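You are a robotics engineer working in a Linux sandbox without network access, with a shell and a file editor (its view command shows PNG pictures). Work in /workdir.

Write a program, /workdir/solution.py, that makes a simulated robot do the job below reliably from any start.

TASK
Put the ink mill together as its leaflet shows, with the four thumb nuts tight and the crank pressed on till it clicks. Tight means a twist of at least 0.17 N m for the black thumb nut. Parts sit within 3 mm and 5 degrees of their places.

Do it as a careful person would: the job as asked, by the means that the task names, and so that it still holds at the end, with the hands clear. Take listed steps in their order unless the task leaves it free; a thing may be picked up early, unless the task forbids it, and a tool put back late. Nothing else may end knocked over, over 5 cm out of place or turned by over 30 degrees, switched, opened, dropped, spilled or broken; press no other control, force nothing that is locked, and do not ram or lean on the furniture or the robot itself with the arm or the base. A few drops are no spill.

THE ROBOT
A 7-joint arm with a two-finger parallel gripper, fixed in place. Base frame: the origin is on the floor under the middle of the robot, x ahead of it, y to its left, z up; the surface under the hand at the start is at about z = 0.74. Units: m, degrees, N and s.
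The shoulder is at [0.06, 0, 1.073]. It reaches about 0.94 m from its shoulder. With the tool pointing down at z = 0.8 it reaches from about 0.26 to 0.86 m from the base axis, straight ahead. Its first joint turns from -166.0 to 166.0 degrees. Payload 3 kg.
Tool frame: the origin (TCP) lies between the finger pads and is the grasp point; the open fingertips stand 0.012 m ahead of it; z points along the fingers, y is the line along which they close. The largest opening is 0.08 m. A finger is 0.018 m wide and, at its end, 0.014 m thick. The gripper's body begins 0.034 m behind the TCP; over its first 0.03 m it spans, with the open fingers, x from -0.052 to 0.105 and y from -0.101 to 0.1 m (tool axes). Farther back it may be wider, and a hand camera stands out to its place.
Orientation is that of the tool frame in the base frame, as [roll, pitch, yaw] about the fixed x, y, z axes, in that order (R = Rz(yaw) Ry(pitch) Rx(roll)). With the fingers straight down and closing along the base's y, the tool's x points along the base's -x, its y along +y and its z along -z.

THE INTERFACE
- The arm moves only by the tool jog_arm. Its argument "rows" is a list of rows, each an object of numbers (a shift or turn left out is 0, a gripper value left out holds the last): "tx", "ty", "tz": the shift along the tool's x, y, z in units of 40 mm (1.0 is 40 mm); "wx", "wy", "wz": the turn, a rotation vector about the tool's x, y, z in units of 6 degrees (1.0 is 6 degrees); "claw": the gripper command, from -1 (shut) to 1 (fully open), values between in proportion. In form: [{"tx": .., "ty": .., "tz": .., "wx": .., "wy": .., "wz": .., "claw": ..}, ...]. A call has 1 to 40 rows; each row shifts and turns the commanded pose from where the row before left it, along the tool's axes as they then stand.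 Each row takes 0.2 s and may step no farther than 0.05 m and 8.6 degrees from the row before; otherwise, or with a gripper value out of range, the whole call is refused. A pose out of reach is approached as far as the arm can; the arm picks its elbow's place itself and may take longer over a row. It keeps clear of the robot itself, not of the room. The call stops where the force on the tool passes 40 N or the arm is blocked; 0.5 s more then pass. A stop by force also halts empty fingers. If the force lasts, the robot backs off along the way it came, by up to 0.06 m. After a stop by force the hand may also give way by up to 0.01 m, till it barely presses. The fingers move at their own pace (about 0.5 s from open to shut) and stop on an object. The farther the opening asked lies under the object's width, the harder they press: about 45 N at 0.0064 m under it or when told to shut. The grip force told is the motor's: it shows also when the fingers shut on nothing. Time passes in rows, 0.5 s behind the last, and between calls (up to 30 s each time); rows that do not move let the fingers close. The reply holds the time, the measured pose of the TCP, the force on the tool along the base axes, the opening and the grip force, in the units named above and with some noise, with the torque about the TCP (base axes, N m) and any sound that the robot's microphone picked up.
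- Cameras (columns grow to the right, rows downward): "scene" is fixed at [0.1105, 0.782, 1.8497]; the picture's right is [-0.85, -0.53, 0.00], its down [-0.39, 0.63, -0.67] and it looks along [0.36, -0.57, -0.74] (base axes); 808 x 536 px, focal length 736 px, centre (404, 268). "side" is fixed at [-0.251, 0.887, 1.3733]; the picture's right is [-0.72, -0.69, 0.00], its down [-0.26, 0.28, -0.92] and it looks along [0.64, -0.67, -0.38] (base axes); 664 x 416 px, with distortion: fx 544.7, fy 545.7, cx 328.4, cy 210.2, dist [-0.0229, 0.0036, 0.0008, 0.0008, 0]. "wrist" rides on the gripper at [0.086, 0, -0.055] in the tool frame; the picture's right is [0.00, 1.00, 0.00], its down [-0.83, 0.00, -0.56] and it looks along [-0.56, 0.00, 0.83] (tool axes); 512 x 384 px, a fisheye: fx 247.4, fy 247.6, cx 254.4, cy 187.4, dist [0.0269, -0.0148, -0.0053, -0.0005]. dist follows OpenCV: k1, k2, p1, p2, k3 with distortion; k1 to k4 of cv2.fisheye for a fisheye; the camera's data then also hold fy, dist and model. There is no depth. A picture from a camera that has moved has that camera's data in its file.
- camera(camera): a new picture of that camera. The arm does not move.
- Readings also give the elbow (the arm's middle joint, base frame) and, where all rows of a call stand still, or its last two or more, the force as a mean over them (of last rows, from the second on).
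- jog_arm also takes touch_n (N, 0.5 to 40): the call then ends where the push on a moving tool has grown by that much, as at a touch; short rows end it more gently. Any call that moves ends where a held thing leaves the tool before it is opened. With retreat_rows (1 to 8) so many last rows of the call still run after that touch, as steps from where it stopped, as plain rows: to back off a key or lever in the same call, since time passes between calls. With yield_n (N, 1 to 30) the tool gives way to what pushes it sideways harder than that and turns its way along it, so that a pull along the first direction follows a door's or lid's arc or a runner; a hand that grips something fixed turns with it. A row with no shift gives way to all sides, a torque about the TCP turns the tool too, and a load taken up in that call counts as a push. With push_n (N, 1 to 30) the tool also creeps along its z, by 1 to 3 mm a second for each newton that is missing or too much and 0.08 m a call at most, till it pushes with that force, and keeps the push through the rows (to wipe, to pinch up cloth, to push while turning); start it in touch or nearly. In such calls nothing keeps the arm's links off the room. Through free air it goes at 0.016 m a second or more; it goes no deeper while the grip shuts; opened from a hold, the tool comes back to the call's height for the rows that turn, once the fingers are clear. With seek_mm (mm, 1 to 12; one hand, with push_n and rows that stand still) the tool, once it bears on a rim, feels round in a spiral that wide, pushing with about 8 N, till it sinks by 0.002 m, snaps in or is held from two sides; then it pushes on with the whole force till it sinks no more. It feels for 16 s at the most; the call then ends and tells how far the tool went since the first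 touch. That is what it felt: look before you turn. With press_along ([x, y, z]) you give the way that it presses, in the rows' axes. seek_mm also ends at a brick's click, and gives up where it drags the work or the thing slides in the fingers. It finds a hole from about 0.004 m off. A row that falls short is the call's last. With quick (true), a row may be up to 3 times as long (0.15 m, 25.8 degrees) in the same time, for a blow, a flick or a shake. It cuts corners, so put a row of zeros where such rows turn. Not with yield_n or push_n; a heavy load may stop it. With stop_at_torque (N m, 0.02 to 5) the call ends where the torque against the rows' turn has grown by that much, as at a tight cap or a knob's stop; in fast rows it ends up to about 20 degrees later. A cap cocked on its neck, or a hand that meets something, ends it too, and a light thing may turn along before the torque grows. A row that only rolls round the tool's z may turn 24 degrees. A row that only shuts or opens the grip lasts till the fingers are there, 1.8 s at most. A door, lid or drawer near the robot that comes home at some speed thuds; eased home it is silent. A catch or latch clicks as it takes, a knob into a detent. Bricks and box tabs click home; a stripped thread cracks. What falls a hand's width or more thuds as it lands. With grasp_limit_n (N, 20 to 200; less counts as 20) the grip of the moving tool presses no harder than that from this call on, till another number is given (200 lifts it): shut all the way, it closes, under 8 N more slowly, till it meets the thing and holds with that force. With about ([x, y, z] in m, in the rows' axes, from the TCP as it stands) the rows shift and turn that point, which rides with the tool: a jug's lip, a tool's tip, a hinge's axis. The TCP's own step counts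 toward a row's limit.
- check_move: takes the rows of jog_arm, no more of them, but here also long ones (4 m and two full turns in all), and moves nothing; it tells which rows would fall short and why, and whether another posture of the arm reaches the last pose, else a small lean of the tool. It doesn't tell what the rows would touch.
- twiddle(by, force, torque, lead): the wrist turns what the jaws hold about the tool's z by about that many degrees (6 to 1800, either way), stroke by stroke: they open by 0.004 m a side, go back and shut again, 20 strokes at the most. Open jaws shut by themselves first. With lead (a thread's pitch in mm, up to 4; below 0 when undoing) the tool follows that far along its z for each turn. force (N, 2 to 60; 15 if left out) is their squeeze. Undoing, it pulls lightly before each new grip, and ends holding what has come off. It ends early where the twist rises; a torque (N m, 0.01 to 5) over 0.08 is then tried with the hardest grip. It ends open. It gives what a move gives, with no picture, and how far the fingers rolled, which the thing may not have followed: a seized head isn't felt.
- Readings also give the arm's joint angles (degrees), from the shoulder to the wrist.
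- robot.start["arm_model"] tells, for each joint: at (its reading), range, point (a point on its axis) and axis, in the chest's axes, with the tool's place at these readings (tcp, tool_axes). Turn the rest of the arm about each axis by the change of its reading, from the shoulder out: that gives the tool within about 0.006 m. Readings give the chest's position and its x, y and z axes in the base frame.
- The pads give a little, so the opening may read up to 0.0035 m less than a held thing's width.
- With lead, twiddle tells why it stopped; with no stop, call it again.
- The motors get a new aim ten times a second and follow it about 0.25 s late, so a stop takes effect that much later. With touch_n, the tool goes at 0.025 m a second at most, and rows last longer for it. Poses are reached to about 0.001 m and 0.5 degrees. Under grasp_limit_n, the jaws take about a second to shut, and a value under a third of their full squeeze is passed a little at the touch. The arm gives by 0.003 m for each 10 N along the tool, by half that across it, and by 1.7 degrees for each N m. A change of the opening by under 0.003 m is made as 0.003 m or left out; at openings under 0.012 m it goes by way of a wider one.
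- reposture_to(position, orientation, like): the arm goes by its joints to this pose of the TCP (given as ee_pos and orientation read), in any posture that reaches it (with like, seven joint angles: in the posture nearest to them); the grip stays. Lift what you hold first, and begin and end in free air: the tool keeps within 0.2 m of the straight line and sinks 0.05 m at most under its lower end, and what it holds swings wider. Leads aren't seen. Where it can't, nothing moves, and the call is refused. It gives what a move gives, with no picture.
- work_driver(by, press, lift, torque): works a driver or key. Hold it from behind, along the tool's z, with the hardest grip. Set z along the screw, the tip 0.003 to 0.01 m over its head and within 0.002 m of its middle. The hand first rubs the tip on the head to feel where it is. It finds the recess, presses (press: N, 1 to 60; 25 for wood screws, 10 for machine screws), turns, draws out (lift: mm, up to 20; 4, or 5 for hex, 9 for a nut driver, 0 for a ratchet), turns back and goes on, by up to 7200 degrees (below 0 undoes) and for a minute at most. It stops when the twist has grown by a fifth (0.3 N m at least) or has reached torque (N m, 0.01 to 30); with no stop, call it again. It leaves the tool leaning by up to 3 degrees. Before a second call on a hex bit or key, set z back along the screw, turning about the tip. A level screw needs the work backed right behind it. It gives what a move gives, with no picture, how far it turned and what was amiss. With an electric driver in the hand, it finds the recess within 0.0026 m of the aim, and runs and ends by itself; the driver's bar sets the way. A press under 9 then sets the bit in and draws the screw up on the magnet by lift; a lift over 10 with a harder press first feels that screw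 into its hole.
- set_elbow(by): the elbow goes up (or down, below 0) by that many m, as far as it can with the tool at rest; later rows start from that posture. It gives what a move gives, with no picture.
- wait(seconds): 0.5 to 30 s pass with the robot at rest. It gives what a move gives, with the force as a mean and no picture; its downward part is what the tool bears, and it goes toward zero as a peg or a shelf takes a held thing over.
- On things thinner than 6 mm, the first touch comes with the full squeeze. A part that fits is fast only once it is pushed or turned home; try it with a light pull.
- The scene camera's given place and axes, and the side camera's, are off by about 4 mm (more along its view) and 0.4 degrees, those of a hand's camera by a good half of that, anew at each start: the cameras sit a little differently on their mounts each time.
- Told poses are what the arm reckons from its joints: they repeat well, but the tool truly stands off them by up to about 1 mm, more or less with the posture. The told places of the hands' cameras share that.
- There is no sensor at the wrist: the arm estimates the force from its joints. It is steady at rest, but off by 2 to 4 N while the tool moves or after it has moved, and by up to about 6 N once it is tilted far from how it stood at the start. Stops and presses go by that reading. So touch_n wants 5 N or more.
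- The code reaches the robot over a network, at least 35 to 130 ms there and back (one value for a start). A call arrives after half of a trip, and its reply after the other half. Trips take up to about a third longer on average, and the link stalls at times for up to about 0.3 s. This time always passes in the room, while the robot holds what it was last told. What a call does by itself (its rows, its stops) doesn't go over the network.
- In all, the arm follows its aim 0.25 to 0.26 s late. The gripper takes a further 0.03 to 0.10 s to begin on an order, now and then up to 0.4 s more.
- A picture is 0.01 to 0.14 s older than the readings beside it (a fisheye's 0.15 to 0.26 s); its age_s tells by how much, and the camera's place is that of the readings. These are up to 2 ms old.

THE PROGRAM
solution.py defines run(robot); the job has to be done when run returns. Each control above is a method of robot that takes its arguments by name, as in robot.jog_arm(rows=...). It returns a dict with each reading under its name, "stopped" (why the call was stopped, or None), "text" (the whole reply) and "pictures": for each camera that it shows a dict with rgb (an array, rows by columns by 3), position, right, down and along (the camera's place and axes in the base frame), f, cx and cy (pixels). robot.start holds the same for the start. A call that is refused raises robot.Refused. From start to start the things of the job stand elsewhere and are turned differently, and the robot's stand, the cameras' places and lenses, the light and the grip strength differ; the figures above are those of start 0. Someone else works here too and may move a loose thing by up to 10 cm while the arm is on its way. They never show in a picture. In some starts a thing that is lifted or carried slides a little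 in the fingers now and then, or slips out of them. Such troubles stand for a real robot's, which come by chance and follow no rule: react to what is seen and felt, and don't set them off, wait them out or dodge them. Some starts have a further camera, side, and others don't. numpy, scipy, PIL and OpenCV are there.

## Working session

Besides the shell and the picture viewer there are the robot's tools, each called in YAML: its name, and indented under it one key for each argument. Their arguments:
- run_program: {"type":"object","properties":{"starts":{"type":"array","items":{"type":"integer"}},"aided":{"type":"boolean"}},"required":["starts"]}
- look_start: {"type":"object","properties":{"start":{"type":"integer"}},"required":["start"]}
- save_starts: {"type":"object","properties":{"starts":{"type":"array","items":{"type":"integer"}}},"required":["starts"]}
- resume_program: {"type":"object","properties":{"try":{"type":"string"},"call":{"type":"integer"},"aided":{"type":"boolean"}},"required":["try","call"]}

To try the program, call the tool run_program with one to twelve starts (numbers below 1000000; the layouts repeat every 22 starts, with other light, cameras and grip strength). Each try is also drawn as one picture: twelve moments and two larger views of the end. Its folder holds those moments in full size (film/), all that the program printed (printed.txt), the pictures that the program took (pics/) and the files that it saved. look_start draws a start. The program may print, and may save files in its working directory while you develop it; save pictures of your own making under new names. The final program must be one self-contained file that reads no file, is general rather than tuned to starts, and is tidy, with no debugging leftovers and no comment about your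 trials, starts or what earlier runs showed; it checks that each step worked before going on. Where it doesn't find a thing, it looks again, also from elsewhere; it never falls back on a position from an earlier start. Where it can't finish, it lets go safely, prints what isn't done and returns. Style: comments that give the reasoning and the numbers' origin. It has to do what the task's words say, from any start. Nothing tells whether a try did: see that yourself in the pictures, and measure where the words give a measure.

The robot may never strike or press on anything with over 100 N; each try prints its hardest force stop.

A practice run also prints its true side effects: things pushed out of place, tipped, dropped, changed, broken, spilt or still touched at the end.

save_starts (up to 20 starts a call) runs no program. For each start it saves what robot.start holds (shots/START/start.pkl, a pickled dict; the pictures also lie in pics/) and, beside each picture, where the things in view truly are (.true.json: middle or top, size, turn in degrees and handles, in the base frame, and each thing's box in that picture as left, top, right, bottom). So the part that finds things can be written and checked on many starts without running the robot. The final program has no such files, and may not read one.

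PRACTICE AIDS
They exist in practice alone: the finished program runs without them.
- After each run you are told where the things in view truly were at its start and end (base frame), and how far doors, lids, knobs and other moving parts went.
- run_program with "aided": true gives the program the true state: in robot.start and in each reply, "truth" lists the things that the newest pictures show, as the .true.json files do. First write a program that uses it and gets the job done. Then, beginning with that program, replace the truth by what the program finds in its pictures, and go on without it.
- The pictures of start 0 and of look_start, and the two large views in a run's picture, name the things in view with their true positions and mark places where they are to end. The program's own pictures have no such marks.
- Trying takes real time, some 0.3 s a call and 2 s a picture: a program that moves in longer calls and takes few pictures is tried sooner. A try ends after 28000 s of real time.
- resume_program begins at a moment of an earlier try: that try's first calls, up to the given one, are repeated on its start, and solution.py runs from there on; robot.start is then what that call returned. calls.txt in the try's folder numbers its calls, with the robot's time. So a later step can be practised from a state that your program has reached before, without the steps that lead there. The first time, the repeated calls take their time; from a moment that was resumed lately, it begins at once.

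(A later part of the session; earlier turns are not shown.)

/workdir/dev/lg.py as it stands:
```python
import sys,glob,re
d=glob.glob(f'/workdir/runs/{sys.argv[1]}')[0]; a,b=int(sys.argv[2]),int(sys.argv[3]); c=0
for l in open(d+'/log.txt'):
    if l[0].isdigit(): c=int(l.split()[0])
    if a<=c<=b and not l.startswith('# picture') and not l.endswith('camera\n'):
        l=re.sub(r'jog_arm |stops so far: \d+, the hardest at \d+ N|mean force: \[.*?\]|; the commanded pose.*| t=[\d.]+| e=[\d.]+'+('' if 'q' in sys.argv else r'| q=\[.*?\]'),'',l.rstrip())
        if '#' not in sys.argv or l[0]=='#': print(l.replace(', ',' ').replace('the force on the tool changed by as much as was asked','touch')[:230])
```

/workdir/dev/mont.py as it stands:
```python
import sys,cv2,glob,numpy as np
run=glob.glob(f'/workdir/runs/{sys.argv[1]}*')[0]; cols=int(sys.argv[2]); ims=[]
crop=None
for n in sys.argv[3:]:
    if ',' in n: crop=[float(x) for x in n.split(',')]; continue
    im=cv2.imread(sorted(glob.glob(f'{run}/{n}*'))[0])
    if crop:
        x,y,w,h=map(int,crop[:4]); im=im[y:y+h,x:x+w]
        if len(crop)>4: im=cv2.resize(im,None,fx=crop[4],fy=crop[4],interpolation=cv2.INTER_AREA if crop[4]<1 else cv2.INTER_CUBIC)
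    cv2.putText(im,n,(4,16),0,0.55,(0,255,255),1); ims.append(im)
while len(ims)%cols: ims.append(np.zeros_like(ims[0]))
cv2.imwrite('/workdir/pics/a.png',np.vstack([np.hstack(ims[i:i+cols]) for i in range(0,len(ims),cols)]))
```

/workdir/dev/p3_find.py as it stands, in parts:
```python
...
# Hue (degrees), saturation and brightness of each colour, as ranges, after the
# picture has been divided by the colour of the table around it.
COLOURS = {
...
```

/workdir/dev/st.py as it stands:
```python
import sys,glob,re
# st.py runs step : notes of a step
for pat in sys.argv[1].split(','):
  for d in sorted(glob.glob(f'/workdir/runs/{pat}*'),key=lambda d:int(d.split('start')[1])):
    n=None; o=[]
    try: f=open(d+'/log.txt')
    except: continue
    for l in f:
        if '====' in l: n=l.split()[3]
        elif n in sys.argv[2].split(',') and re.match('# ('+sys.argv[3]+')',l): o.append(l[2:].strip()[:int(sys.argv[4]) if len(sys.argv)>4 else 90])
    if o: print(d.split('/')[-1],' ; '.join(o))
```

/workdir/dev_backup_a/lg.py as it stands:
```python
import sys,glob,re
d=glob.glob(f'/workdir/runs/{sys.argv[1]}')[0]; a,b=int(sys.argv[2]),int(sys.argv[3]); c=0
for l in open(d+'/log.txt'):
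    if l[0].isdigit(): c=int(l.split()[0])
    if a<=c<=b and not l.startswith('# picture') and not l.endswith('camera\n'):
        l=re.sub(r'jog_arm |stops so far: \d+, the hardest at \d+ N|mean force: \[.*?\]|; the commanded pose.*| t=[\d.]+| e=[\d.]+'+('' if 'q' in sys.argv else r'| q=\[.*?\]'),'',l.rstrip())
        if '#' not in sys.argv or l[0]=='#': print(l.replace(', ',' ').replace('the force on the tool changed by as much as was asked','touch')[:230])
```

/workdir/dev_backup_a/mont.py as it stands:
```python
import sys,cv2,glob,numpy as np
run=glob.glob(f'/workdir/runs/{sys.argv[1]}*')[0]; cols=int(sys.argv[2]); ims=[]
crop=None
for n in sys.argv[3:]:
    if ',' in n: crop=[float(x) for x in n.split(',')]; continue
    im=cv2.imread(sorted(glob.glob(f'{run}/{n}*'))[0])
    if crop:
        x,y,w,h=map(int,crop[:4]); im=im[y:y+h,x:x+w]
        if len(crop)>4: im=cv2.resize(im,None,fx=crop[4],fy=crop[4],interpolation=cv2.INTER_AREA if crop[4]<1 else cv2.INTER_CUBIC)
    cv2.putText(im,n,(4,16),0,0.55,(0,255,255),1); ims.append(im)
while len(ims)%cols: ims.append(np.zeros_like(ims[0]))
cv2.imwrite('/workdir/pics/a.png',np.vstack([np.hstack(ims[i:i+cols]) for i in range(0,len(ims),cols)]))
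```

```bash
cd /workdir/dev && cat > mm.py <<'E'
import sys,cv2,glob,re,numpy as np
# mm.py runs step tag crop scale cols : the last picture with that tag before the first 'felt' of that step
ims=[]; x,y,w,h=map(int,sys.argv[3].split(',')); sc=float(sys.argv[4]); cols=int(sys.argv[5])
for pat in sys.argv[1].split(','):
  for d in sorted(glob.glob(f'/workdir/runs/{pat}*'),key=lambda d:int(d.split('start')[1])):
    n=None; last=None
    try: f=open(d+'/log.txt')
    except: continue
    for l in f:
        if '====' in l: n=l.split()[3]
        elif n==sys.argv[2] and l.startswith('# picture') and 'held' in l: last=l.split()[2]
        elif n==sys.argv[2] and l.startswith('# felt') and last:
            im=cv2.imread(f'{d}/{last}.jpg')[y:y+h,x:x+w]; im=cv2.resize(im,None,fx=sc,fy=sc,interpolation=cv2.INTER_AREA)
            cv2.putText(im,d.split('/')[-1]+' '+last+' '+l.split()[2],(4,16),0,0.55,(0,255,255),1); ims.append(im); break
while len(ims)%cols: ims.append(np.zeros_like(ims[0]))
cv2.imwrite('/workdir/pics/a.png',np.vstack([np.hstack(ims[i:i+cols]) for i in range(0,len(ims),cols)]))
E
python mm.py 020 16 270,220,500,460 1 4; python st.py 01 16 'felt|sought|TROUBLE' 50 | cut -c1-250; grep -n "class Kind" -A95 p3_find.py
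```

```text
013_start0 felt 0.476 [-0.1 0.1 -0.5 | -0.2 -0.3 -0.1] [-0.9 
011_start2 felt -0.031 [-0.1 -0.2 0.0 | -0.2 0.4 0.0] [0.1 0.
011_start3 felt 0.384 [0.6 -0.0 -0.4 | -0.3 -0.1 -0.2] [0.6 -
011_start4 felt -0.37 [-0.2 0.0 0.5 | 0.1 -0.2 0.2] [-2.8 -1.
013_start9 felt 0.258 [0.3 -1.4 -0.2 | -0.2 0.2 -0.1] [2.3 2.
014_start13 felt -0.262 [0.4 -0.7 0.3 | -0.2 0.2 -0.0] [-1 -0.
013_start13 TROUBLE it slipped out of the fingers ; TROUBLE it isn't where it was ; TROUBLE it isn't where it was ; TROUBLE it isn't where it was ; TROUBLE it isn't where it was ; TROUBLE it isn't where it was ; TROUBLE it isn't where it was ; TROUBL
015_start23 felt 0.657 [-0.2 0.0 -0.6 | 0.2 0.0 0.3] [-1.2 2.1
015_start24 felt 0.469 [-0.4 -0.1 -0.5 | -0.0 0.0 -0.1] [-0.8 
015_start26 TROUBLE it slipped out of the fingers ; felt -0.412 [0.2 0.2 0.4 | -0.3 0.0 -0.2] [-3.5 1.
015_start27 felt 0.488 [0.2 -0.3 -0.5 | 0.2 -0.1 0.1] [-1.1 0.
015_start29 felt 5.02 [0.3 -0.2 -5.0 | 0.0 0.4 0.1] [1.8 -1.1  ; sought -0.281 [0.6 -0.1 0.3 | 0.6 -0.3 0.2] [-0.3 
015_start32 felt 0.146 [-0.2 -0.3 -0.2 | -0.1 0.2 0.2] [-0.7 0
015_start34 felt 0.458 [-0.1 -0.7 -0.5 | 0.0 -0.1 0.1] [-1.5 1
120:class Kind:
121-    """One kind of part: its shape, the colours that give it away and the ways it can lie.
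122-
123-    `rests` are turns of the shape, the usual ones first, and `usual` is their
124-    number; `period` is the turn about the vertical that leaves it looking the
125-    same. A hold is a place for the TCP, the line of closing and the width there.
126-    """
127-
128-    def __init__(self, name, shape, seeds, period, rests=(pose(),), usual=1, holds=(), grain=2.0):
129-        self.name, self.shape, self.period, self.usual = name, shape, period, usual
130-        self.holds = [(np.array(at) * MM, axis, width * MM) for at, axis, width in holds]
131-        self.skin, self.normals, self.colours = shape.skin(grain * MM)
132-        self.seeds = {c: (self.skin[self.colours == c].mean(0),  # its middle, its mean outline
133-                          np.sum(self.colours == c) * (grain * MM) ** 2 / 4) for c in seeds}
134-        self.middle, self.radius = shape.middle, shape.radius
135-        self.centre = self.skin.mean(0)  # near enough its centre of mass
136-        self.rests = [shift(z=R[2, 3] - apply(pose(R=R[:3, :3]), shape.corners)[:, 2].min())
137-                      @ pose(R=R[:3, :3]) for R in rests]
138-        painted = np.flatnonzero(self.colours != None)  # noqa: E711
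139-        self.painted = painted[::len(painted) // 500 + 1]
140-        self.core = (self.skin - 1.5 * MM * self.normals)[self.painted]
141-        self.points = np.r_[shape.skin(4 * MM)[0], shape.corners]  # what the hand may not touch
142-
143-    def on_table(self, T):
144-        """The pose moved up or down till the part touches the table."""
145-        return raised(T, TABLE_Z - apply(T, self.shape.corners)[:, 2].min())
146-
147-    def tilt(self, T):
148-        """By how many degrees the part lies off its usual rests."""
149-        return min(angle(T[2, :3], rest[2, :3]) for rest in self.rests[:self.usual])
150-
151-    def rests_about(self, T, axis):
152-        """The turns about a level axis after which the part lies still on the table.
153-
154-        These are the lows of its centre of mass. With each comes how far it
155-        could be tipped either way and still fall back. All are in degrees.
156-        """
157-        angles = np.arange(-180, 180)
158-        arms = (self.shape.corners - self.centre) @ T[:3, :3].T
159-        height = -(np.outer(np.cos(np.radians(angles)), arms[:, 2])
160-                   + np.outer(np.sin(np.radians(angles)), arms @ cross(EZ, axis))).min(1)
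161-        rising = np.roll(height, -1) > height
162-        highs = angles[np.roll(rising, 1) & ~rising]
163-        return [(low, ((low - highs) % 360).min(), ((highs - low) % 360).min())
164-                for low in angles[rising & ~np.roll(rising, 1)]]
165-
166-    def likeness(self, view, T, cover=None):
167-        """The share of the part's visible skin that has the right colour.
168-
169-        With `cover` given, also tells what share of the skin is in sight at all.
170-        """
171-        eye, pick = apply(inv(T), view.eye), self.painted
172-        facing = np.sum(unit(eye - self.skin[pick]) * self.normals[pick], axis=1)
173-        pick, facing = pick[facing > 0.2], facing[facing > 0.2]
174-        if cover is not None:
175-            own = self.shape.hides(self.skin[pick], eye)
176-            pick, facing = pick[~own], facing[~own]
177-        world = apply(T, self.skin[pick])
178-        pixels = view.project(world)
179-        weight = facing * view.inside(pixels) * (
180-            shows(view, "open", pixels) if cover is None
181-            else ~covered(view, world, [*cover, *view.cover]))
182-        right, colours = np.zeros(len(pick)), self.colours[pick]
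183-        up = self.normals[pick] @ T[2, :3] > 0.75  # the light comes from above
184-        colours[((colours == "shiny") | (colours == "white")) & ~up] = "steel"
185-        colours[(colours == "black") & up] = "sheen"
186-        for colour in set(colours):
187-            right[colours == colour] = shows(view, colour, pixels[colours == colour])
188-        share = weight @ right / max(weight.sum(), 1e-9)
189-        return share if cover is None else (share, weight.sum() / max(facing.sum(), 1e-9))
190-
191-
192-# A find's mark is a product of three shares (see `examine`): over SURE each is
193-# about 0.8 or more; under LIKELY, 0.7 each, it is taken for a brush or a shadow.
194-SURE, LIKELY = 0.55, 0.33
195-
196-# How far a thing may be from where it is expected: along x, y, z (m) and about them (rad).
197-ON_TABLE = (0.02, 0.02, 1e-6, 1e-6, 1e-6, 0.5)
198-PROPPED = (0.01, 0.01, 0.01, 0.2, 0.2, 0.3)  # it has fallen against another thing
199-NARROW, WIDE = (5, 3, 2), (14, 8, 4, 2, 2)  # how many pixels away edges are sought, round by round
200-
201-
202-def fit(shape, views, T, spread=ON_TABLE, reaches=NARROW, cover=(), axes=None):
203-    """Moves a shape till its edges meet those in the views.
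204-
205-    `spread` tells how far it may well lie from T, along and about `axes`: by
206-    default the base's axes, through the shape's middle. Gives the pose and
207-    the share of its edges that were seen.
208-    """
209-    if axes is None:
210-        axes = pose(apply(T, shape.corners.mean(0)))
211-    rest, x = inv(axes) @ T, np.zeros(6)
212-    for reach in reaches:
213-        edges = [Edges(v, shape, axes @ motion(x) @ rest, reach, [*cover, *v.cover]) for v in views]
214-
215-        def misses(y):
```

View /workdir/pics/a.png

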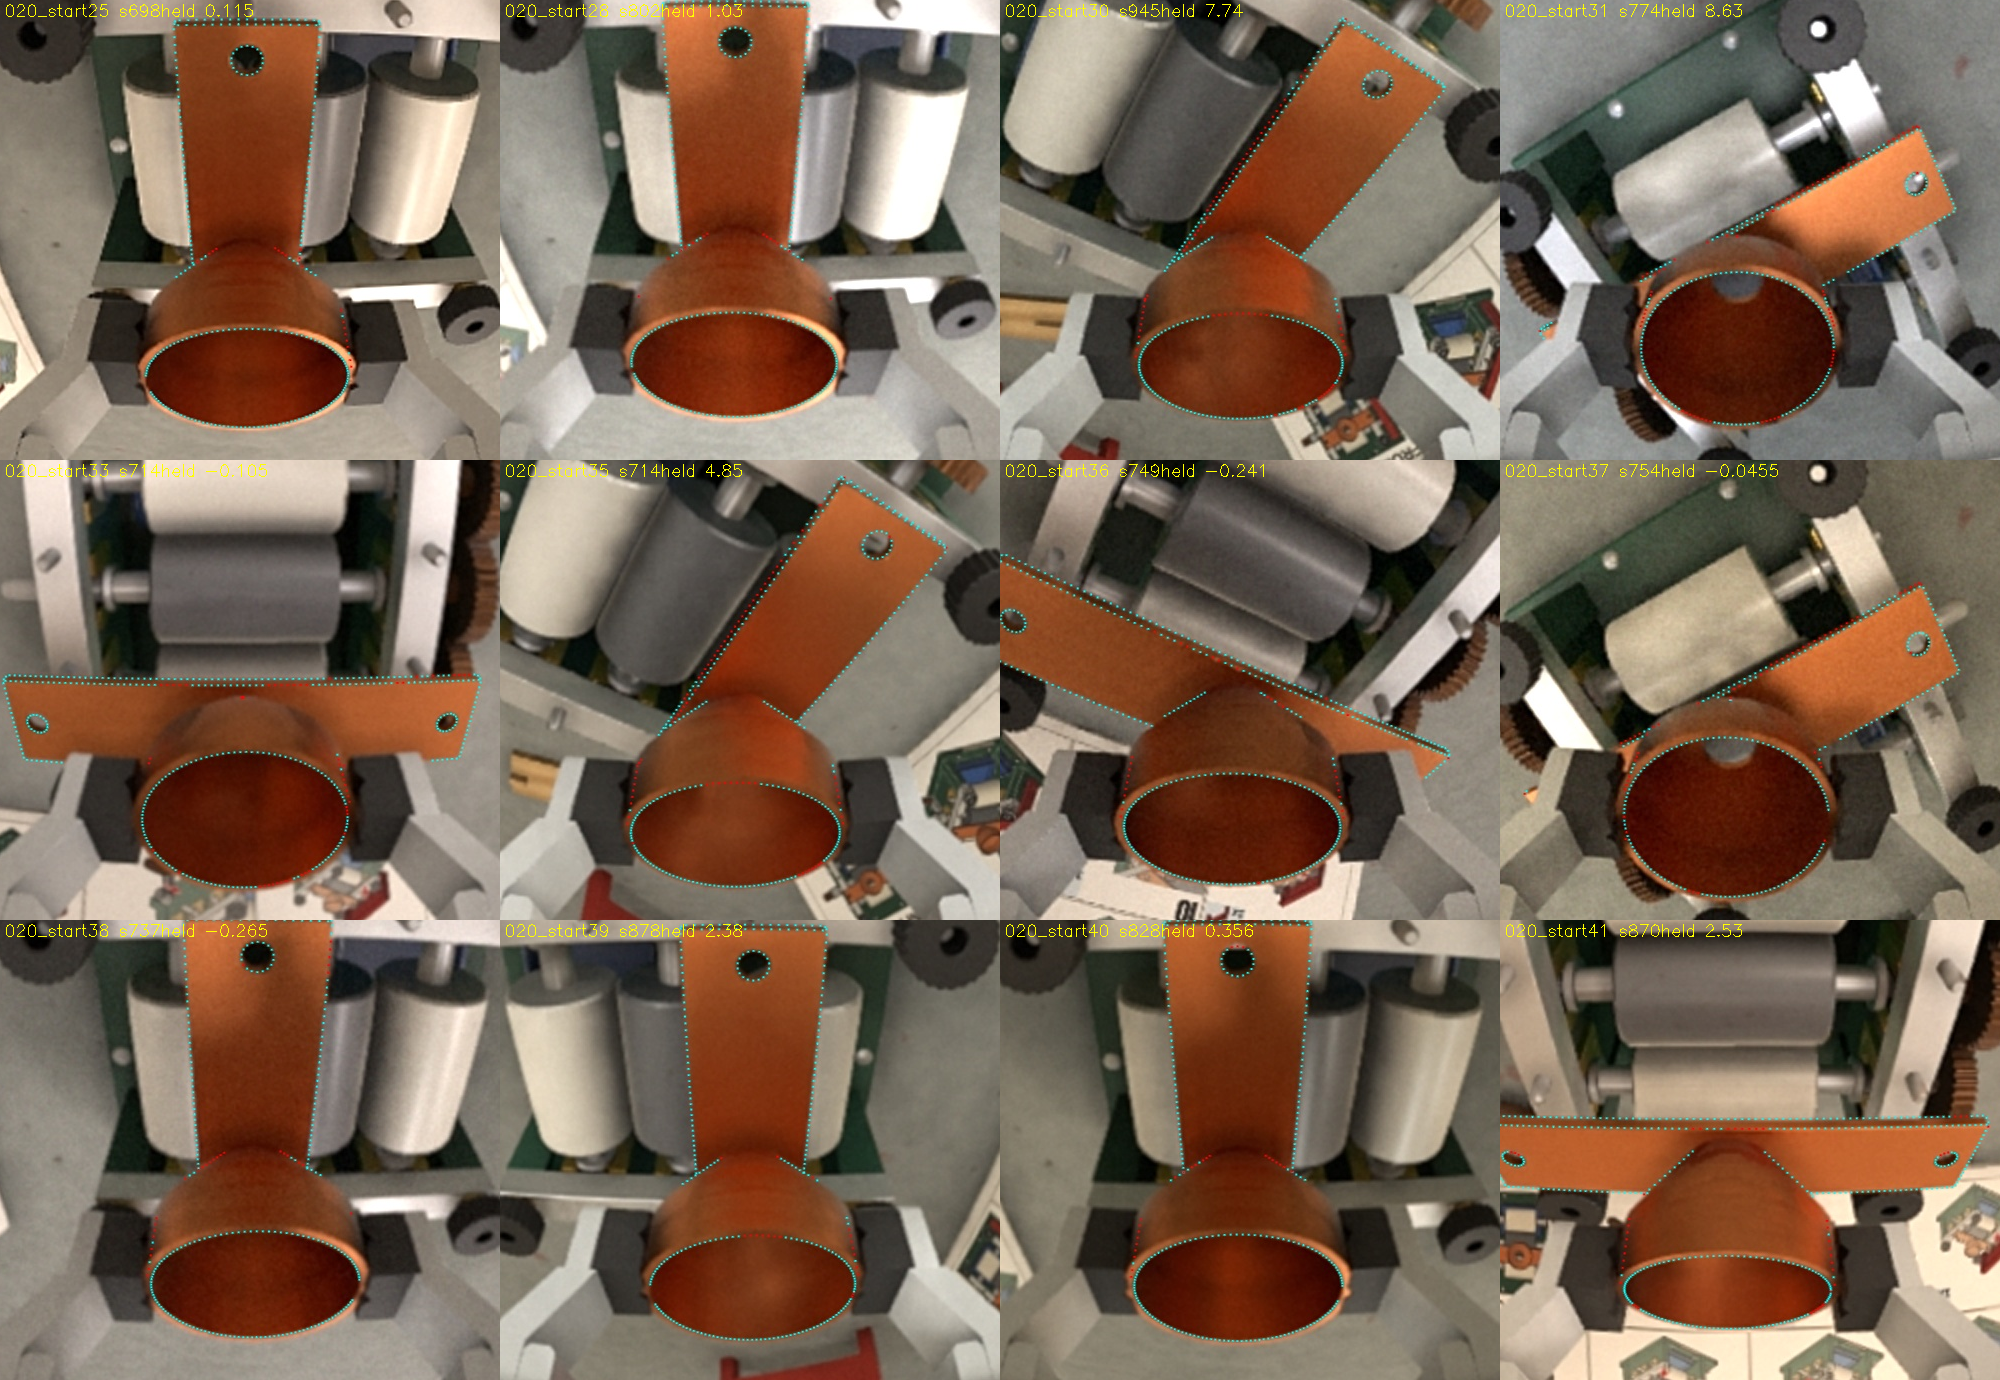

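```bash
cd /workdir/dev && sed -n 1,119p p3_find.py; sed -n 215,426p p3_find.py
```

```text
# ---------------------------------------------------------------- finding things

TABLE_Z = 0.74  # told by the task
SHOULDER = np.array([0.06, 0.0, 1.073])

# Hue (degrees), saturation and brightness of each colour, as ranges, after the
# picture has been divided by the colour of the table around it.
COLOURS = {
    "green": ((100, 180), (0.16, 1), (0, 9)),
    "blue": ((205, 240), (0.22, 1), (0.2, 9)),
    "brass": ((31, 62), (0.25, 1), (0.2, 9)),
    "brown": ((10, 32), (0.25, 0.78), (0.15, 1.0)),
    "copper": ((10, 36), (0.48, 1), (0.3, 9)),
    "red": ((-15, 12), (0.35, 1), (0.2, 9)),
    "black": ((-60, 300), (0, 0.25), (0, 0.63)),
    "sheen": ((-60, 300), (0, 0.25), (0, 0.88)),  # black that faces up
    "white": ((-60, 300), (0, 0.18), (1.16, 9)),
    "shiny": ((-60, 300), (0, 0.18), (1.12, 9)),  # steel that faces up
    "steel": ((-60, 300), (0, 0.2), (0, 9)),
    "dull": ((-60, 300), (0, 0.2), (0, 1.3)),
    "table": ((-60, 300), (0, 0.12), (0.62, 1.2)),
}


def tints(view):
    """Red and blue against green (logarithms) at every fourth pixel, and where these may be the table's."""
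    grid, small = view.grid(4), view.smooth[::4, ::4] + 1
    plain = view.inside(grid) & (small.min(2) > 0.55 * small.max(2)) & (small.max(2) > 30)
    near = plain & (np.linalg.norm(view.on_level(grid, TABLE_Z)[..., :2] - (0.45, 0), axis=-1) < 0.5)
    return np.log(small[..., ::2] / small[..., 1:2]), plain, near if near.sum() > 500 else plain


def table_tint(view):
    """In a wide view the table has the commonest plain colour: climbs to the peak of the tints."""
    tint, _, near = tints(view)
    peak = np.median(tint[near], axis=0)
    for width in (0.1, 0.06, 0.04):
        weights = np.exp(-0.5 * np.sum((tint[near] - peak) ** 2, axis=1) / width ** 2)
        peak = np.average(tint[near], axis=0, weights=weights + 1e-9)
    return peak


def colour_maps(view):
    """For each colour a map of the picture that tells where it shows; "open" is what isn't covered."""
    if not hasattr(view, "maps"):
        peak = table_tint(view) if view.tint is None else view.tint
        tint, plain, near = tints(view)
        grey = np.exp(-0.5 * np.sum((tint - peak) ** 2, axis=2) / 0.04 ** 2) * plain
        grid, green = view.grid(4), view.smooth[::4, ::4, 1] + 1
        light = np.full_like(green, np.median(green[grey * near >= 0.5 * np.max(grey * near)]))
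        for width, blur in ((0.35, 16), (0.15, 7)):  # follow the shadows, pass over the things
            w = (grey * np.exp(-0.5 * (np.log(green / light) / width) ** 2)).astype(np.float32)
            light = ((cv2.GaussianBlur(w * green, (0, 0), blur) + 0.01 * light)
                     / (cv2.GaussianBlur(w, (0, 0), blur) + 0.01))
        table = cv2.resize(light, tuple(view.size))[..., None] * np.exp([peak[0], 0, peak[1]])
        hsv = cv2.cvtColor(((view.smooth + 1) / table).astype(np.float32), cv2.COLOR_RGB2HSV)
        hsv[..., 0] = (hsv[..., 0] + 60) % 360 - 60
        view.hsv = hsv  #DEV
        seen = view.inside(view.grid())
        view.maps = {name: (cv2.inRange(hsv, *np.array(box, float).T) > 0) & seen
                     for name, box in COLOURS.items()}
        behind = covered(view, view.eye + view.rays(grid).reshape(-1, 3), view.cover, MM)
        view.maps["open"] = seen & (cv2.resize(np.float32(behind).reshape(grid.shape[:2]),
                                               tuple(view.size)) == 0)
    return view.maps


def edge_maps(view):
    """For each of eight directions, how steep an edge runs across it near each pixel, 0 to 1."""
    if not hasattr(view, "slopes"):
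        gx, gy = (cv2.Sobel(view.smooth, -1, *d, scale=0.125) for d in ((1, 0), (0, 1)))
        view.slopes = []
        for a in np.arange(8) * np.pi / 8:
            along, over = (np.sqrt(((gx * c + gy * s) ** 2).sum(2))
                           for c, s in ((np.cos(a), np.sin(a)), (-np.sin(a), np.cos(a))))
            slope = np.maximum(over - along, 0).astype(np.float32)
            view.slopes.append(cv2.blur(cv2.dilate(slope / (slope + 8), np.ones((3, 3))), (3, 3)))
        view.slopes = np.array(view.slopes)
    return view.slopes


def shows(view, colour, pixels):
    """Whether these pixels have that colour."""
    u, v = np.clip(np.rint(pixels).astype(int), 0, view.size - 1).T
    return colour_maps(view)[colour][v, u]


def blobs(view, colour, cover):
    """Patches of a colour: the area (m^2), points on the table behind it, whether it is cut short.

    The patches are taken a second time without their thin parts, which may
    join a thing to a shadow or to its neighbour.
    """
    maps, found = colour_maps(view), []
    v, u = np.nonzero(maps[colour] & maps["open"])
    floor = view.on_level(np.c_[u, v], TABLE_Z)
    keep = np.flatnonzero((np.linalg.norm(floor[:, :2] - SHOULDER[:2], axis=1) < 1.05)  # in reach
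                          & (unit(floor - view.eye)[:, 2] < -0.55))  # not seen at too flat an angle
    keep = keep[~covered(view, floor[keep], cover, 2 * MM)]
    v, u, floor = v[keep], u[keep], floor[keep]
    area = (np.linalg.norm(floor - view.eye, axis=1) / view.focal[0]) ** 2
    mask = np.zeros(view.rgb.shape[:2], np.uint8)
    mask[v, u] = 1
    border = cv2.dilate(np.uint8(~maps["open"] | (maps[colour] & (mask == 0))),
                        np.ones((5, 5), np.uint8))[v, u] > 0
    for thin in (3, 11):
        disc = cv2.getStructuringElement(cv2.MORPH_ELLIPSE, (thin, thin))
        core = cv2.dilate(cv2.morphologyEx(mask, cv2.MORPH_OPEN, disc), np.ones((3, 3), np.uint8))
        label = cv2.connectedComponents(core)[1][v, u]
        for k in np.flatnonzero(np.bincount(label, minlength=1) > 15):
            size, blob = area[label == k].sum(), floor[label == k]
            if k and not any(np.linalg.norm(blob.mean(0) - b.mean(0)) < 0.004 for _, b, _ in found):
                found.append((size, blob[::len(blob) // 120 + 1],
                              thin > 3 or border[label == k].any()))
    return found


        def misses(y):
            return np.concatenate([e.misses(axes @ motion(y) @ rest) for e in edges])

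        x = solve(misses, np.concatenate([e.weight for e in edges]), x, spread, 0.45 * reach)
    T = axes @ motion(x) @ rest
    return T, np.average([e.support(T) for e in edges], weights=[len(e.points) + 1e-9 for e in edges])


def guesses(kind, view, blob, colour, rest):
    """Poses of a part, resting that way, that would explain a blob; the best first."""
    anchor = apply(rest, kind.seeds[colour][0])
    middle = blob.mean(0) + anchor[2] / (view.eye[2] - TABLE_Z) * (view.eye - blob.mean(0))

    def posed(x):
        return (shift(*middle[:2], TABLE_Z) @ turn(EZ, x[2])
                @ shift(x[0] - anchor[0], x[1] - anchor[1]) @ rest)

    @functools.lru_cache(maxsize=None)
    def outline(yaw):
        eye = apply(inv(posed((0, 0, yaw))), view.eye)
        points, tangents = (a[::len(a) // 150 + 1] for a in kind.shape.outline(eye))
        return np.array([points, points + MM * tangents])

    def merit(x):
        T = posed(x)
        at, beyond = view.project(apply(T, outline(round(x[2], -1))))
        way = np.rint(np.arctan2(*(beyond - at).T[::-1]) * 8 / np.pi).astype(int) % 8
        u, v = np.clip(np.rint(at).astype(int), 0, view.size - 1).T
        return (edge_maps(view)[way, v, u].mean() * kind.likeness(view, T)
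                * covered(view, blob, [(kind.shape, T)], 1.5 * MM).mean())

    step = min(15, np.degrees(0.008 / kind.radius))
    period = kind.period if rest is kind.rests[0] else 360
    yaws = np.linspace(0, period, max(1, int(period / step)), endpoint=False)
    merits = np.array([merit((0, 0, a)) for a in yaws])
    peaks = np.flatnonzero((merits >= np.roll(merits, 1)) & (merits >= np.roll(merits, -1))
                           & (merits > max(0.05, 0.7 * merits.max())))
    found = []
    for k in sorted(peaks, key=lambda k: -merits[k])[:3]:
        x, best = np.array([0, 0, yaws[k]]), merits[k]
        for size in (6, 2):
            for move in np.diag([size * MM, size * MM, step * size / 12 * (period > 0)]):
                for sign in SIDES:
                    while move.any() and (better := merit(x + sign * move)) > best + 1e-3:
                        x, best = x + sign * move, better
        found.append((best, posed(x)))
    return [T for best, T in sorted(found, key=lambda f: -f[0]) if best > 0.1]


def on_bare_table(kind, view, T, cover):
    """The share of a narrow band round the part that shows the table."""
    eye, own = apply(inv(T), view.eye), kind.skin[::len(kind.skin) // 150 + 1]
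    u, v = across(kind.middle - eye)
    band = np.concatenate([own + 6 * MM * way for way in (u, v, -u, -v)])
    band = apply(T, band[~kind.shape.hides(eye + 2 * (band - eye), eye, 2 * MM)])
    pixels = view.project(band)
    pixels = pixels[view.inside(pixels)]
    pixels = pixels[~covered(view, view.on_level(pixels, TABLE_Z), [*cover, *view.cover], 2 * MM)]
    return (np.sum(shows(view, "dull", pixels)) + 1) / (len(pixels) + 1)


def overlap(kind, T, shape, place, share=0.05):
    """Whether a part at T would lie inside another thing."""
    T = inv(place) @ T
    return (np.linalg.norm(apply(T, kind.middle) - shape.middle) < kind.radius + shape.radius
            and np.mean(shape.depth(apply(T, kind.core)) > 0) > share)


def examine(kind, views, T, cover, reaches=NARROW, spread=ON_TABLE):
    """Fits a part that lies on the table to the views that show it best.

    Gives its pose and a mark from 0 to 1: the share of its edges that are
    seen, times the share of its skin that has the right colour, times the
    share of bare table round it.
    """
    middle = apply(T, kind.middle)
    near = [v for v in views if v.inside(v.project(middle), 8)]
    near = sorted(near, key=lambda v: np.linalg.norm(v.eye - middle) / v.focal[0])[:4]
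    sight = [kind.likeness(v, T, cover)[1] / np.linalg.norm(v.eye - middle) for v in near]
    best = [near[k] for k in np.argsort(sight)[::-1][:2] if sight[k] > 0.65 * max(sight) > 0]
    if not best:
        return T, 0.0
    T, support = fit(kind.shape, best, T, spread, reaches, cover)
    if any(overlap(kind, T, shape, place) for shape, place in cover):
        return T, 0.0
    shares, seen = np.array([kind.likeness(v, T, cover) for v in best]).T
    shares *= [min(1, 1.25 * on_bare_table(kind, v, T, cover)) for v in best]
    return T, support * np.average(shares, weights=seen + 1e-9) * min(1, 1.7 * seen.max())


def examine_fallen(kind, views, T, cover, reaches=NARROW):
    """As `examine`, for a part that may also lean on something. That has to fit clearly better."""
    flat, mark = examine(kind, views, T, cover, reaches)
    if mark < 0.7:
        propped, other = examine(kind, views, flat, cover, WIDE, PROPPED)
        low = apply(propped, kind.shape.corners)[:, 2].min() - TABLE_Z
        if -0.003 < low < 0.025 and 0.8 * other > mark:
            return propped, 0.8 * other
    return flat, mark


def detect(kinds, views, cover, fallen=False):
    """Parts of these kinds in the views, outside `cover`: (mark, kind, pose), the best first.

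    Parts that have `fallen` may lie any way up.
    """
    patches = []
    for colour in {c for kind in kinds for c in kind.seeds}:
        for view in views:
            for area, blob, cut in blobs(view, colour, cover):
                pixel = np.linalg.norm(blob.mean(0) - view.eye) / view.focal[0]
                patches.append(((cut, pixel), view, colour, area, blob))
    found = []
    for _, view, colour, area, blob in sorted(patches, key=lambda p: p[0]):
        sure = [(kind.shape, T) for mark, kind, T in found if mark > SURE]
        if covered(view, blob, sure, 3 * MM).mean() > 0.85:
            continue
        for kind in kinds:
            if colour in kind.seeds and 0.2 < area / kind.seeds[colour][1] < 2.5:
                for rest in kind.rests[:None if fallen else kind.usual]:
                    for T in guesses(kind, view, blob, colour, rest):
                        others = [other for other in sure if not overlap(kind, T, *other)]
                        T, mark = (examine_fallen if fallen else examine)(
                            kind, views, T, [*cover, *others])
                        found.append((mark, kind, T))
    kept = []
    for mark, kind, T in sorted(found, key=lambda f: -f[0]):
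        if mark > 0.6 * LIKELY and not any(overlap(kind, T, k.shape, place) for _, k, place in kept):
            kept.append((mark, kind, T))
    return kept


def identify(kind, views, T, cover):
    """Makes sure from close views how a part lies near T: as thought, end for end, or another way up."""
    middle = apply(T, kind.middle)
    found = [examine_fallen(kind, views, about(middle, turn(EZ, a)) @ T, cover, WIDE) for a in (0, 180)]
    found += [(other, mark) for mark, _, other in detect([kind], views, cover, fallen=True)
              if np.linalg.norm(apply(other, kind.middle) - middle) < kind.radius + 0.01]
    note("identify", [(f[1], kind.tilt(f[0])) for f in found])  #DEV
    return max(found, key=lambda f: f[1])


def calibrate(pictures, frame, covers):
    """The hand camera's true seat and the frame's pose, from pictures round the frame."""
    spread = [3 * MM] * 3 + [0.007] * 3 + [0.02, 0.02, 0.3 * MM, 1e-3, 1e-3, 0.1]
    x, views = np.zeros(12), [View(p) for p in pictures]
    for reach in (16, 10, 6, 4, 3, 2, 2):
        for v in views:
            v.T = v.told @ motion(x[:6])
        edges = [Edges(v, FRAME.shape, frame @ motion(x[6:]), reach, c) for v, c in zip(views, covers)]

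        def misses(y):
            return np.concatenate([e.misses(frame @ motion(y[6:]), e.view.told @ motion(y[:6]))
                                   for e in edges])

        x = solve(misses, np.concatenate([e.weight for e in edges]), x, spread, 0.45 * reach)
    frame = frame @ motion(x[6:])
    return motion(x[:6]), frame, np.mean([e.support(frame) for e in edges])


def find_leaflet(view, frame):
    """The leaflet stands by the frame and faces the robot; its rim is brighter than all round it."""
    rim, way = LEAFLET.shape.points[::4], LEAFLET.shape.tangents[::4]
    inward = 0.012 * unit(np.cross(way, np.cross(rim.mean(0) - rim, way)))
    light = np.log(cv2.GaussianBlur(view.smooth.mean(2), (0, 0), 1.5) + 5)
    places = np.mgrid[-0.4:0.41:0.02, -0.4:0.41:0.02, 0:1].reshape(3, -1).T + frame[:3, 3]
    found = []
    for yaw in heading(frame[:3, 3] - SHOULDER) + np.arange(-60, 61, 5):
        a, b = (view.project(apply(turn(EZ, yaw), rim + k * inward) + places[:, None]) for k in SIDES)
        step = np.tanh(5 * (view.sample(b, light) - view.sample(a, light)))
        merit = np.mean(step * view.inside(a) * view.inside(b), axis=1)
        found.append((merit.max(), pose(places[merit.argmax()]) @ turn(EZ, yaw)))
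    merit, T = max(found, key=lambda f: f[0])
    return fit(LEAFLET.shape, [view], T, reaches=(8, 5, 3, 2))[0] if merit > 0.45 else None


def round_holds(z, width):
    return [((0, 0, z), turn(EZ, a)[:3, 0], width) for a in range(0, 180, 30)]


ON_SIDE, ON_END, UPSIDE_DOWN = turn(EX, 90), turn(EY, 90), turn(EX, 180)
ON_RACK, ON_ARM = shift(z=5.3 * MM), shift(z=-2.4 * MM)  # the crank lies on its arm, not its hub
LEAFLET = Kind("leaflet", leaflet_shape(), [], 360, grain=10)
FRAME = Kind("frame", frame_shape(), ["green"], 360, grain=4)

# The heights of the holds keep the fingertips (12 mm beyond the TCP) above
# what lies round the part in the mill: ribs, collars, the cap bars. The later
# holds are for parts that are hemmed in or have fallen over.
DISH = Kind("dish", dish_shape(), ["blue"], 180, holds=[
    ((0, 0, 20.5), EX, 54), *[((0, k * 38.3, 18), EY, 2.5) for k in SIDES],
    *[((k * 25.6, 0, 18), EX, 2.5) for k in SIDES]])
BLOCK = Kind("bearing block", block_shape(), ["brass"], 180, (pose(), ON_SIDE, ON_END, UPSIDE_DOWN),
             holds=[((0, 0, 15), EY, 14.8), ((0, 0, 14), EX, 25.8)], grain=1.5)
ROLLER = Kind("white roller", roller_shape(False), ["white"], 360, (ON_RACK, pose()),
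              holds=[((0, 4, 4), EX, 36.4), ((0, 0, 21.5), EY, 55)])
DRIVE = Kind("drive roller", roller_shape(True), ["brown"], 360, (ON_RACK, pose()),
             holds=[((0, 0, 21.5), EY, 55), ((0, 4, 4), EX, 36.4)])
BAR = Kind("cap bar", bar_shape(), ["shiny"], 180, (pose(), ON_SIDE), holds=[
    ((0, 0, 15.5), EY, 14), *[((k * 42, 0, 14), EY, 14) for k in SIDES],
    *[((0, 0, z), EX, 41.6) for z in (25.5, 21)], ((0, 0, 6), EZ, 12)])
NUT = Kind("thumb nut", nut_shape(), ["black"], 0, (pose(), UPSIDE_DOWN, ON_SIDE, turn(EX, 46.5)),
           holds=round_holds(14.5, 23.4))
HOPPER = Kind("hopper", hopper_shape(), ["copper"], 180, (pose(), turn(EY, 68), UPSIDE_DOWN),
              holds=round_holds(33, 42) + [((0, k * 45, 12), EX, 26) for k in SIDES])
GUARD = Kind("guard", guard_shape(), ["red"], 360, (pose(), ON_SIDE, inv(ON_SIDE)), grain=3, holds=[
    ((0, 0, 75), EY, 15.8), *[((k * 62, 0, 70), EY, 15.8) for k in SIDES],
    *[((k * 66.2, 0, z), EX, 13.4) for k in SIDES for z in (10, 50)]])
CRANK = Kind("crank", crank_shape(), ["brown"], 360,
             (ON_ARM @ ON_END, ON_ARM @ inv(ON_END), inv(ON_SIDE)), usual=2, holds=[
                 ((0, -17, 0), EZ, 17.8), ((0, -19.5, 0), EZ, 17.8), ((0, -25, -39.6), EZ, 14.5),
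                 ((0, -3, -24), EY, 5.5), ((0, -14, 0), EX, 17.8)])
WANTED = {DISH: 1, BLOCK: 6, ROLLER: 2, DRIVE: 1, BAR: 2, NUT: 4, HOPPER: 1, GUARD: 1, CRANK: 1}
```

```bash
cd /workdir/dev && python lg.py 020_start31 203 232 | cut -c1-200; python lg.py 020_start25 128 175 '#' | cut -c1-200
```

```text
# close look cap bar 0.77 [-0.1 -0.2 -0.0 | -0.0 0.0 -0.1]
# take 0.302 True 0.0416 0.056 [0.616 19.8 0.765 0 -0 150] skew 1.23e-17 [8.31e-09 -8.32e-09 25.5]
204 ((rows 2)) p=[0.6399 0.2083 0.8106] F=[1.2 -0.5 0.1] M=[0.31 0.03 0.02] w=0.0557 g=0.1
205 ((rows 10) (touch_n 6)) p=[0.6403 0.2082 0.7654] F=[2.1 -0.9 -1.8] M=[0.16 0.26 0.07] w=0.0557 g=0.0
206 ((rows 1)) p=[0.6402 0.2081 0.7653] F=[2.2 -0.9 -2.0] M=[0.16 0.26 0.06] w=0.0 g=22.1 
# gripped 0 [0.1 0.3 0.2 | 0.0 0.1 -0.3]
207 ((rows 1)) p=[0.6402 0.2082 0.7653] F=[2.1 -0.8 -1.9] M=[0.15 0.25 0.07] w=0.0557 g=0.1 
208 ((rows 4)) p=[0.6406 0.2083 0.8208] F=[2.9 1.1 -1.6] M=[-0.01 0.25 -0.13] w=0.0557 g=0.1
# TROUBLE the fingers don't get hold of it
209 set_elbow ((by 0.3)) p=[0.6407 0.2085 0.8207] F=[2.7 -1.0 -1.8] M=[0.22 0.47 -0.03] w=0.0557 g=0.2 out of reach approached as far as the arm can: row 1
# elbow 0.0692
210 ((rows 30)) p=[0.6403 0.2088 0.8203] F=[2.7 0.0 -0.5] M=[0.11 0.31 0.15] w=0.0557 g=0.0
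# close look cap bar 0.00208 [-0.3 -7.2 -0.0 | -0.0 -0.0 0.4]
# MISS it isn't where it was
212 ((rows 9)) p=[0.6404 0.2088 0.9401] F=[2.6 -1.8 -3.8] M=[0.32 0.3 0.03] w=0.0795 g=0.1
# found cap bar 0.733 [0.0606 0.229 -0.000174] 0
214 ((rows 25)) p=[0.7593 0.1927 0.8121] F=[1.6 0.4 -0.2] M=[0.11 0.21 0.2] w=0.0795 g=0.1
216 ((rows 16)) p=[0.7299 0.1743 0.8126] F=[-0.3 1.4 -1.2] M=[-0.26 -0.1 0.06] w=0.0795 g=0.0
# identify ((0.891 0) (0.904 0) (0.727 0.624))
# studied cap bar 0.904 0 [1.22e-10 1.19e-10 1]
# TROUBLE it isn't where it was
218 ((rows 23)) p=[0.729 0.2083 0.8201] F=[0.3 -1.7 -0.9] M=[0.2 0.13 0.14] w=0.0557 g=0.1
# close look cap bar 0.85 [0.2 -0.9 -0.0 | 0.0 -0.0 -0.0]
# take 0.302 True 0.0416 0.056 [0.701 17.4 0.765 0 -0 -45.6] skew 2.04e-16 [-1.67e-08 -7.89e-09 25.5]
220 ((rows 2)) p=[0.7287 0.2102 0.8104] F=[1.3 1.6 0.8] M=[0.01 0.1 -0.07] w=0.0557 g=0.1
221 ((rows 9) (touch_n 6)) p=[0.7296 0.2086 0.7653] F=[1.3 0.6 0.8] M=[-0.01 0.17 0.21] w=0.0557 g=0.4
222 ((rows 1)) p=[0.7294 0.2088 0.7653] F=[1.9 -1.0 0.3] M=[0.22 0.01 0.14] w=0.0431 g=3.7  /  / stopped in row 1: the force on the tool passed its limit at 40 N (the readings are from after the stop)
# gripped 0.0431 [-0.9 -0.1 0.2 | -0.2 0.2 -0.0]
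223 ((rows 5)) p=[0.7295 0.2082 0.8053] F=[2.6 1.4 -0.9] M=[-0.12 0.32 0.02] w=0.0409 g=30.2 
# or slid 0.808 0.816 [0.4 0.1 0.7 | 0.0 -1.3 -0.3]
# in hand 0.0409 0.808 [0.2 0.1 0.7 | 0.0 -0.3 -0.3]
225 ((rows 24)) p=[0.6686 -0.0725 0.8743] F=[2.1 -0.6 -1.4] M=[0.14 0.25 0.11] w=0.0409 g=30.1 
# in hand 0.0409 0.899 [-0.4 -0.1 -0.0 | -0.1 0.5 -0.1]
# frame 0.562 [-0.3 0.1 -0.1 | 0.1 0.1 -0.1]
227 ((rows 5) (touch_n 6)) p=[0.6671 -0.073 0.8575] F=[1.5 -1.1 -0.7] M=[-0.05 0.18 0.24] w=0.0409 g=29.8 
228 ((rows 2)) p=[0.6675 -0.0735 0.8572] F=[1.6 -1.0 -1.3] M=[0.09 0.13 0.23] w=0.0409 g=30.4 
229 ((rows 9) (touch_n 6)) p=[0.6678 -0.073 0.8339] F=[0.8 -0.8 4.3] M=[0.14 0.29 0.05] w=0.0412 g=29.9 
# felt 0.119 [-0.3 -0.3 -0.1 | -0.0 -0.0 0.1] [0.8 -0.8 4.3]
230 ((rows 1)) p=[0.6678 -0.073 0.8336] F=[4.0 -0.5 2.0] M=[0.19 0.42 0.02] w=0.0479 g=0.2  / 
231 ((rows 6)) p=[0.6677 -0.0737 0.8779] F=[1.3 -1.7 -2.3] M=[0.13 0.17 -0.05] w=0.0479 g=0.1 
# frame 0.537 [-0.3 0.2 0.1 | 0.0 0.0 -0.1]
# seated 0.977 -0.481 (0.967 0.956) [-0.2 -0.5 -0.5 | -1.0 0.0 -0.1]
# ======== step 11 call 232 cpu 75.4
# gripped 0.0257 [-0.4 0.1 -1.0 | 0.1 -0.1 -0.0]
# or slid 0.784 0.756 [-0.1 -0.4 0.8 | 0.3 -1.2 -0.3]
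# in hand 0.0257 0.784 [-0.0 -0.4 0.7 | 0.0 -0.2 -0.1]
# elbow 0.031
# or slid 0.777 0.775 [-1.4 0.0 0.7 | -0.2 0.5 0.5]
# in hand 0.0257 0.777 [-0.9 -0.0 0.4 | -0.1 0.0 0.2]
# identify ((0.821 0.2) (0.816 0.2) (0.829 0))
# studied bearing block 0.829 0 [-2.82e-11 1.68e-10 1]
# close look bearing block 0.939 [-0.7 0.8 -0.0 | -0.0 -0.0 0.8]
# take 0.512 True 0.0148 0.029 [0.44 -39.8 0.755 0 -0 57.9] skew 6e-16 [-1.08e-09 2.18e-09 15]
# gripped 0.0289 [-0.6 -0.6 -10.4 | 0.0 -0.0 -0.1]
# TROUBLE the fingers don't get hold of it
# close look bearing block 0.899 [-0.1 -0.3 -0.0 | 0.0 -0.0 -0.5]
# take 2.31 True 0.0148 0.029 [0.44 -39.8 0.757 -16.9 10.8 57.5] skew 1.6e-15 [-5.94 3.53e-09 16.3]
# gripped 0.0289 [2.9 0.1 -10.0 | -0.1 -0.0 0.1]
# TROUBLE the fingers don't get hold of it
# close look bearing block 0.946 [0.1 0.5 -0.0 | -0.0 -0.0 0.3]
# take 3.07 True 0.0148 0.029 [0.44 -39.8 0.757 16.9 -10.7 57.7] skew 1.65e-15 [5.94 3.4e-09 16.3]
# gripped 0.0289 [-2.9 0.2 -8.7 | 0.1 -0.1 -0.2]
# TROUBLE the fingers don't get hold of it
# elbow 0.138
# close look bearing block 0.888 [-0.3 -0.0 -0.0 | -0.0 -0.0 0.1]
# take 2.01 True 0.0148 0.035 [0.44 -39.8 0.755 0 -0 42.9] skew 15 [-4.19e-09 0 15]
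# gripped 0.0348 [-0.7 -0.6 -10.4 | -0.3 0.1 0.2]
# TROUBLE the fingers don't get hold of it
# close look bearing block 0.95 [0.1 -0.0 -0.0 | -0.0 -0.0 0.1]
# take 2.59 True 0.0148 0.036 [0.442 -39.9 0.762 8.45 13.6 58.1] skew 16 [-6.16e-09 5.55e-14 22.8]
# gripped 0.0146 [0.2 -0.1 0.2 | -0.1 -0.2 -0.1]
# in hand 0.0146 0.974 [-0.4 -0.4 -1.0 | -0.2 0.1 -0.1]
# in hand 0.0146 0.926 [-0.4 -0.1 0.2 | -0.1 -0.1 0.4]
# frame 0.677 [-0.0 -0.4 0.2 | -0.0 -0.0 0.0]
```

```bash
cd /workdir/dev && python lg.py 020_start25 132 148 q| cut -c1-200; ls ../runs/020_start25 | grep -E 's1[2-6]' | tr '\n' ' '; ls ../runs/020_start25/film | head -20
```

```text
132 set_elbow ((by 0.3)) p=[0.7134 -0.2677 0.7969] F=[-1.3 0.1 0.8] M=[-0.08 -0.13 0.02] w=0.0257 g=43.2 q=[-22 52 -3 80 12 56 41] out of reach approached as far as the arm can: row 1
# elbow 0.031
133 ((rows 17)) p=[0.3982 -0.2803 0.7864] F=[-1.3 0.8 0.5] M=[-0.25 -0.02 -0.01] w=0.0257 g=42.5 q=[-30 20 -8 142 18 28 17]
# or slid 0.777 0.775 [-1.4 0.0 0.7 | -0.2 0.5 0.5]
# in hand 0.0257 0.777 [-0.9 -0.0 0.4 | -0.1 0.0 0.2]
135 ((rows 11) (touch_n 6)) p=[0.3995 -0.2811 0.756] F=[0.0 1.1 1.0] M=[-0.27 0.09 0.13] w=0.0257 g=43.2 q=[-32 25 -7 140 20 24 15] stopped in row 11: touch
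136 ((rows 1)) p=[0.3996 -0.2811 0.756] F=[-0.2 1.0 0.5] M=[-0.27 0.03 0.12] w=0.0397 g=0.1 q=[-32 25 -7 140 20 24 15] 
137 ((rows 6)) p=[0.3996 -0.2814 0.8012] F=[-1.6 0.7 1.5] M=[-0.26 -0.16 -0.1] w=0.0397 g=0.0 q=[-30 18 -10 141 16 31 18]
138 ((rows 33)) p=[0.4099 -0.3145 0.8116] F=[-0.7 1.7 -0.1] M=[-0.29 -0.11 0.13] w=0.0797 g=0.1 q=[-37 17 -4 143 4 20 -153]
140 ((rows 16)) p=[0.3751 -0.3071 0.812] F=[-0.4 0.7 0.4] M=[-0.21 -0.04 0.14] w=0.0797 g=0.1 q=[-35 14 -8 148 6 18 -96]
# identify ((0.821 0.2) (0.816 0.2) (0.829 0))
# studied bearing block 0.829 0 [-2.82e-11 1.68e-10 1]
142 ((rows 12)) p=[0.3987 -0.2816 0.8101] F=[-0.8 1.8 1.3] M=[-0.24 -0.06 0.13] w=0.0289 g=0.0 q=[-32 14 -7 148 6 18 -61]
# close look bearing block 0.939 [-0.7 0.8 -0.0 | -0.0 -0.0 0.8]
# take 0.512 True 0.0148 0.029 [0.44 -39.8 0.755 0 -0 57.9] skew 6e-16 [-1.08e-09 2.18e-09 15]
144 ((rows 2)) p=[0.3982 -0.2816 0.8] F=[0.0 1.3 2.0] M=[-0.18 0.02 0.05] w=0.0289 g=0.1 q=[-32 16 -6 148 6 16 -63]
145 ((rows 10) (touch_n 6)) p=[0.3988 -0.282 0.7654] F=[-0.1 1.0 0.9] M=[-0.22 0.05 0.14] w=0.0289 g=0.1 q=[-34 23 -4 146 8 11 -64] stopped in row 10: touch
# gripped 0.0289 [-0.6 -0.6 -10.4 | 0.0 -0.0 -0.1]
146 ((rows 1)) p=[0.3987 -0.282 0.7655] F=[0.1 1.5 1.0] M=[-0.24 0.07 0.15] w=0.0289 g=0.1 q=[-34 23 -4 146 8 11 -64] 
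147 ((rows 4)) p=[0.3977 -0.2817 0.8097] F=[-0.3 0.2 -0.2] M=[-0.03 -0.14 0.02] w=0.0289 g=0.1 q=[-32 14 -7 148 6 17 -62]
# TROUBLE the fingers don't get hold of it
148 ((rows 10)) p=[0.3978 -0.2819 0.8122] F=[0.4 0.7 0.7] M=[-0.21 0.05 0.11] w=0.0289 g=0.0 q=[-26 17 -9 139 -22 38 -35]
s124in.jpg s126near.jpg s131held.jpg s134held.jpg s141study0.jpg s141study1.jpg s143near.jpg s149near.jpg s155near.jpg s162near.jpg s168near.jpg 00_0s.png
01_63s.png
02_111s.png
03_142s.png
04_200s.png
05_323s.png
06_469s.png
07_647s.png
08_889s.png
09_1039s.png
10_1215s.png
11_1371s.png
```

```bash
cd /workdir/dev && python mont.py 020_start25 2 0,0,1024,768,0.8 s141study0 s143near s149near s168near; python lg.py 020_start25 149 172 q| grep touch | cut -c1-200
```

```text
151 ((rows 10) (touch_n 6)) p=[0.3987 -0.2816 0.7677] F=[-0.5 0.8 1.9] M=[-0.22 0.01 0.12] w=0.0289 g=0.1 q=[-26 25 -10 138 -22 32 -32] stopped in row 10: touch
157 ((rows 9) (touch_n 6)) p=[0.3978 -0.2813 0.7665] F=[-1.5 0.9 0.2] M=[-0.13 -0.24 -0.03] w=0.0289 g=0.0 q=[-35 23 -1 142 81 17 -134] stopped in row 9: touch
164 ((rows 10) (touch_n 6)) p=[0.3985 -0.2821 0.7654] F=[-1.9 2.2 5.7] M=[-0.01 0.05 0.16] w=0.0348 g=0.4 q=[-33 23 -5 146 10 12 -50] stopped in row 10: touch
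170 ((rows 9) (touch_n 6)) p=[0.3988 -0.2844 0.7623] F=[0.0 0.3 1.8] M=[-0.24 0.02 0.03] w=0.0348 g=0.0 q=[-34 26 -7 136 21 34 -77]
```

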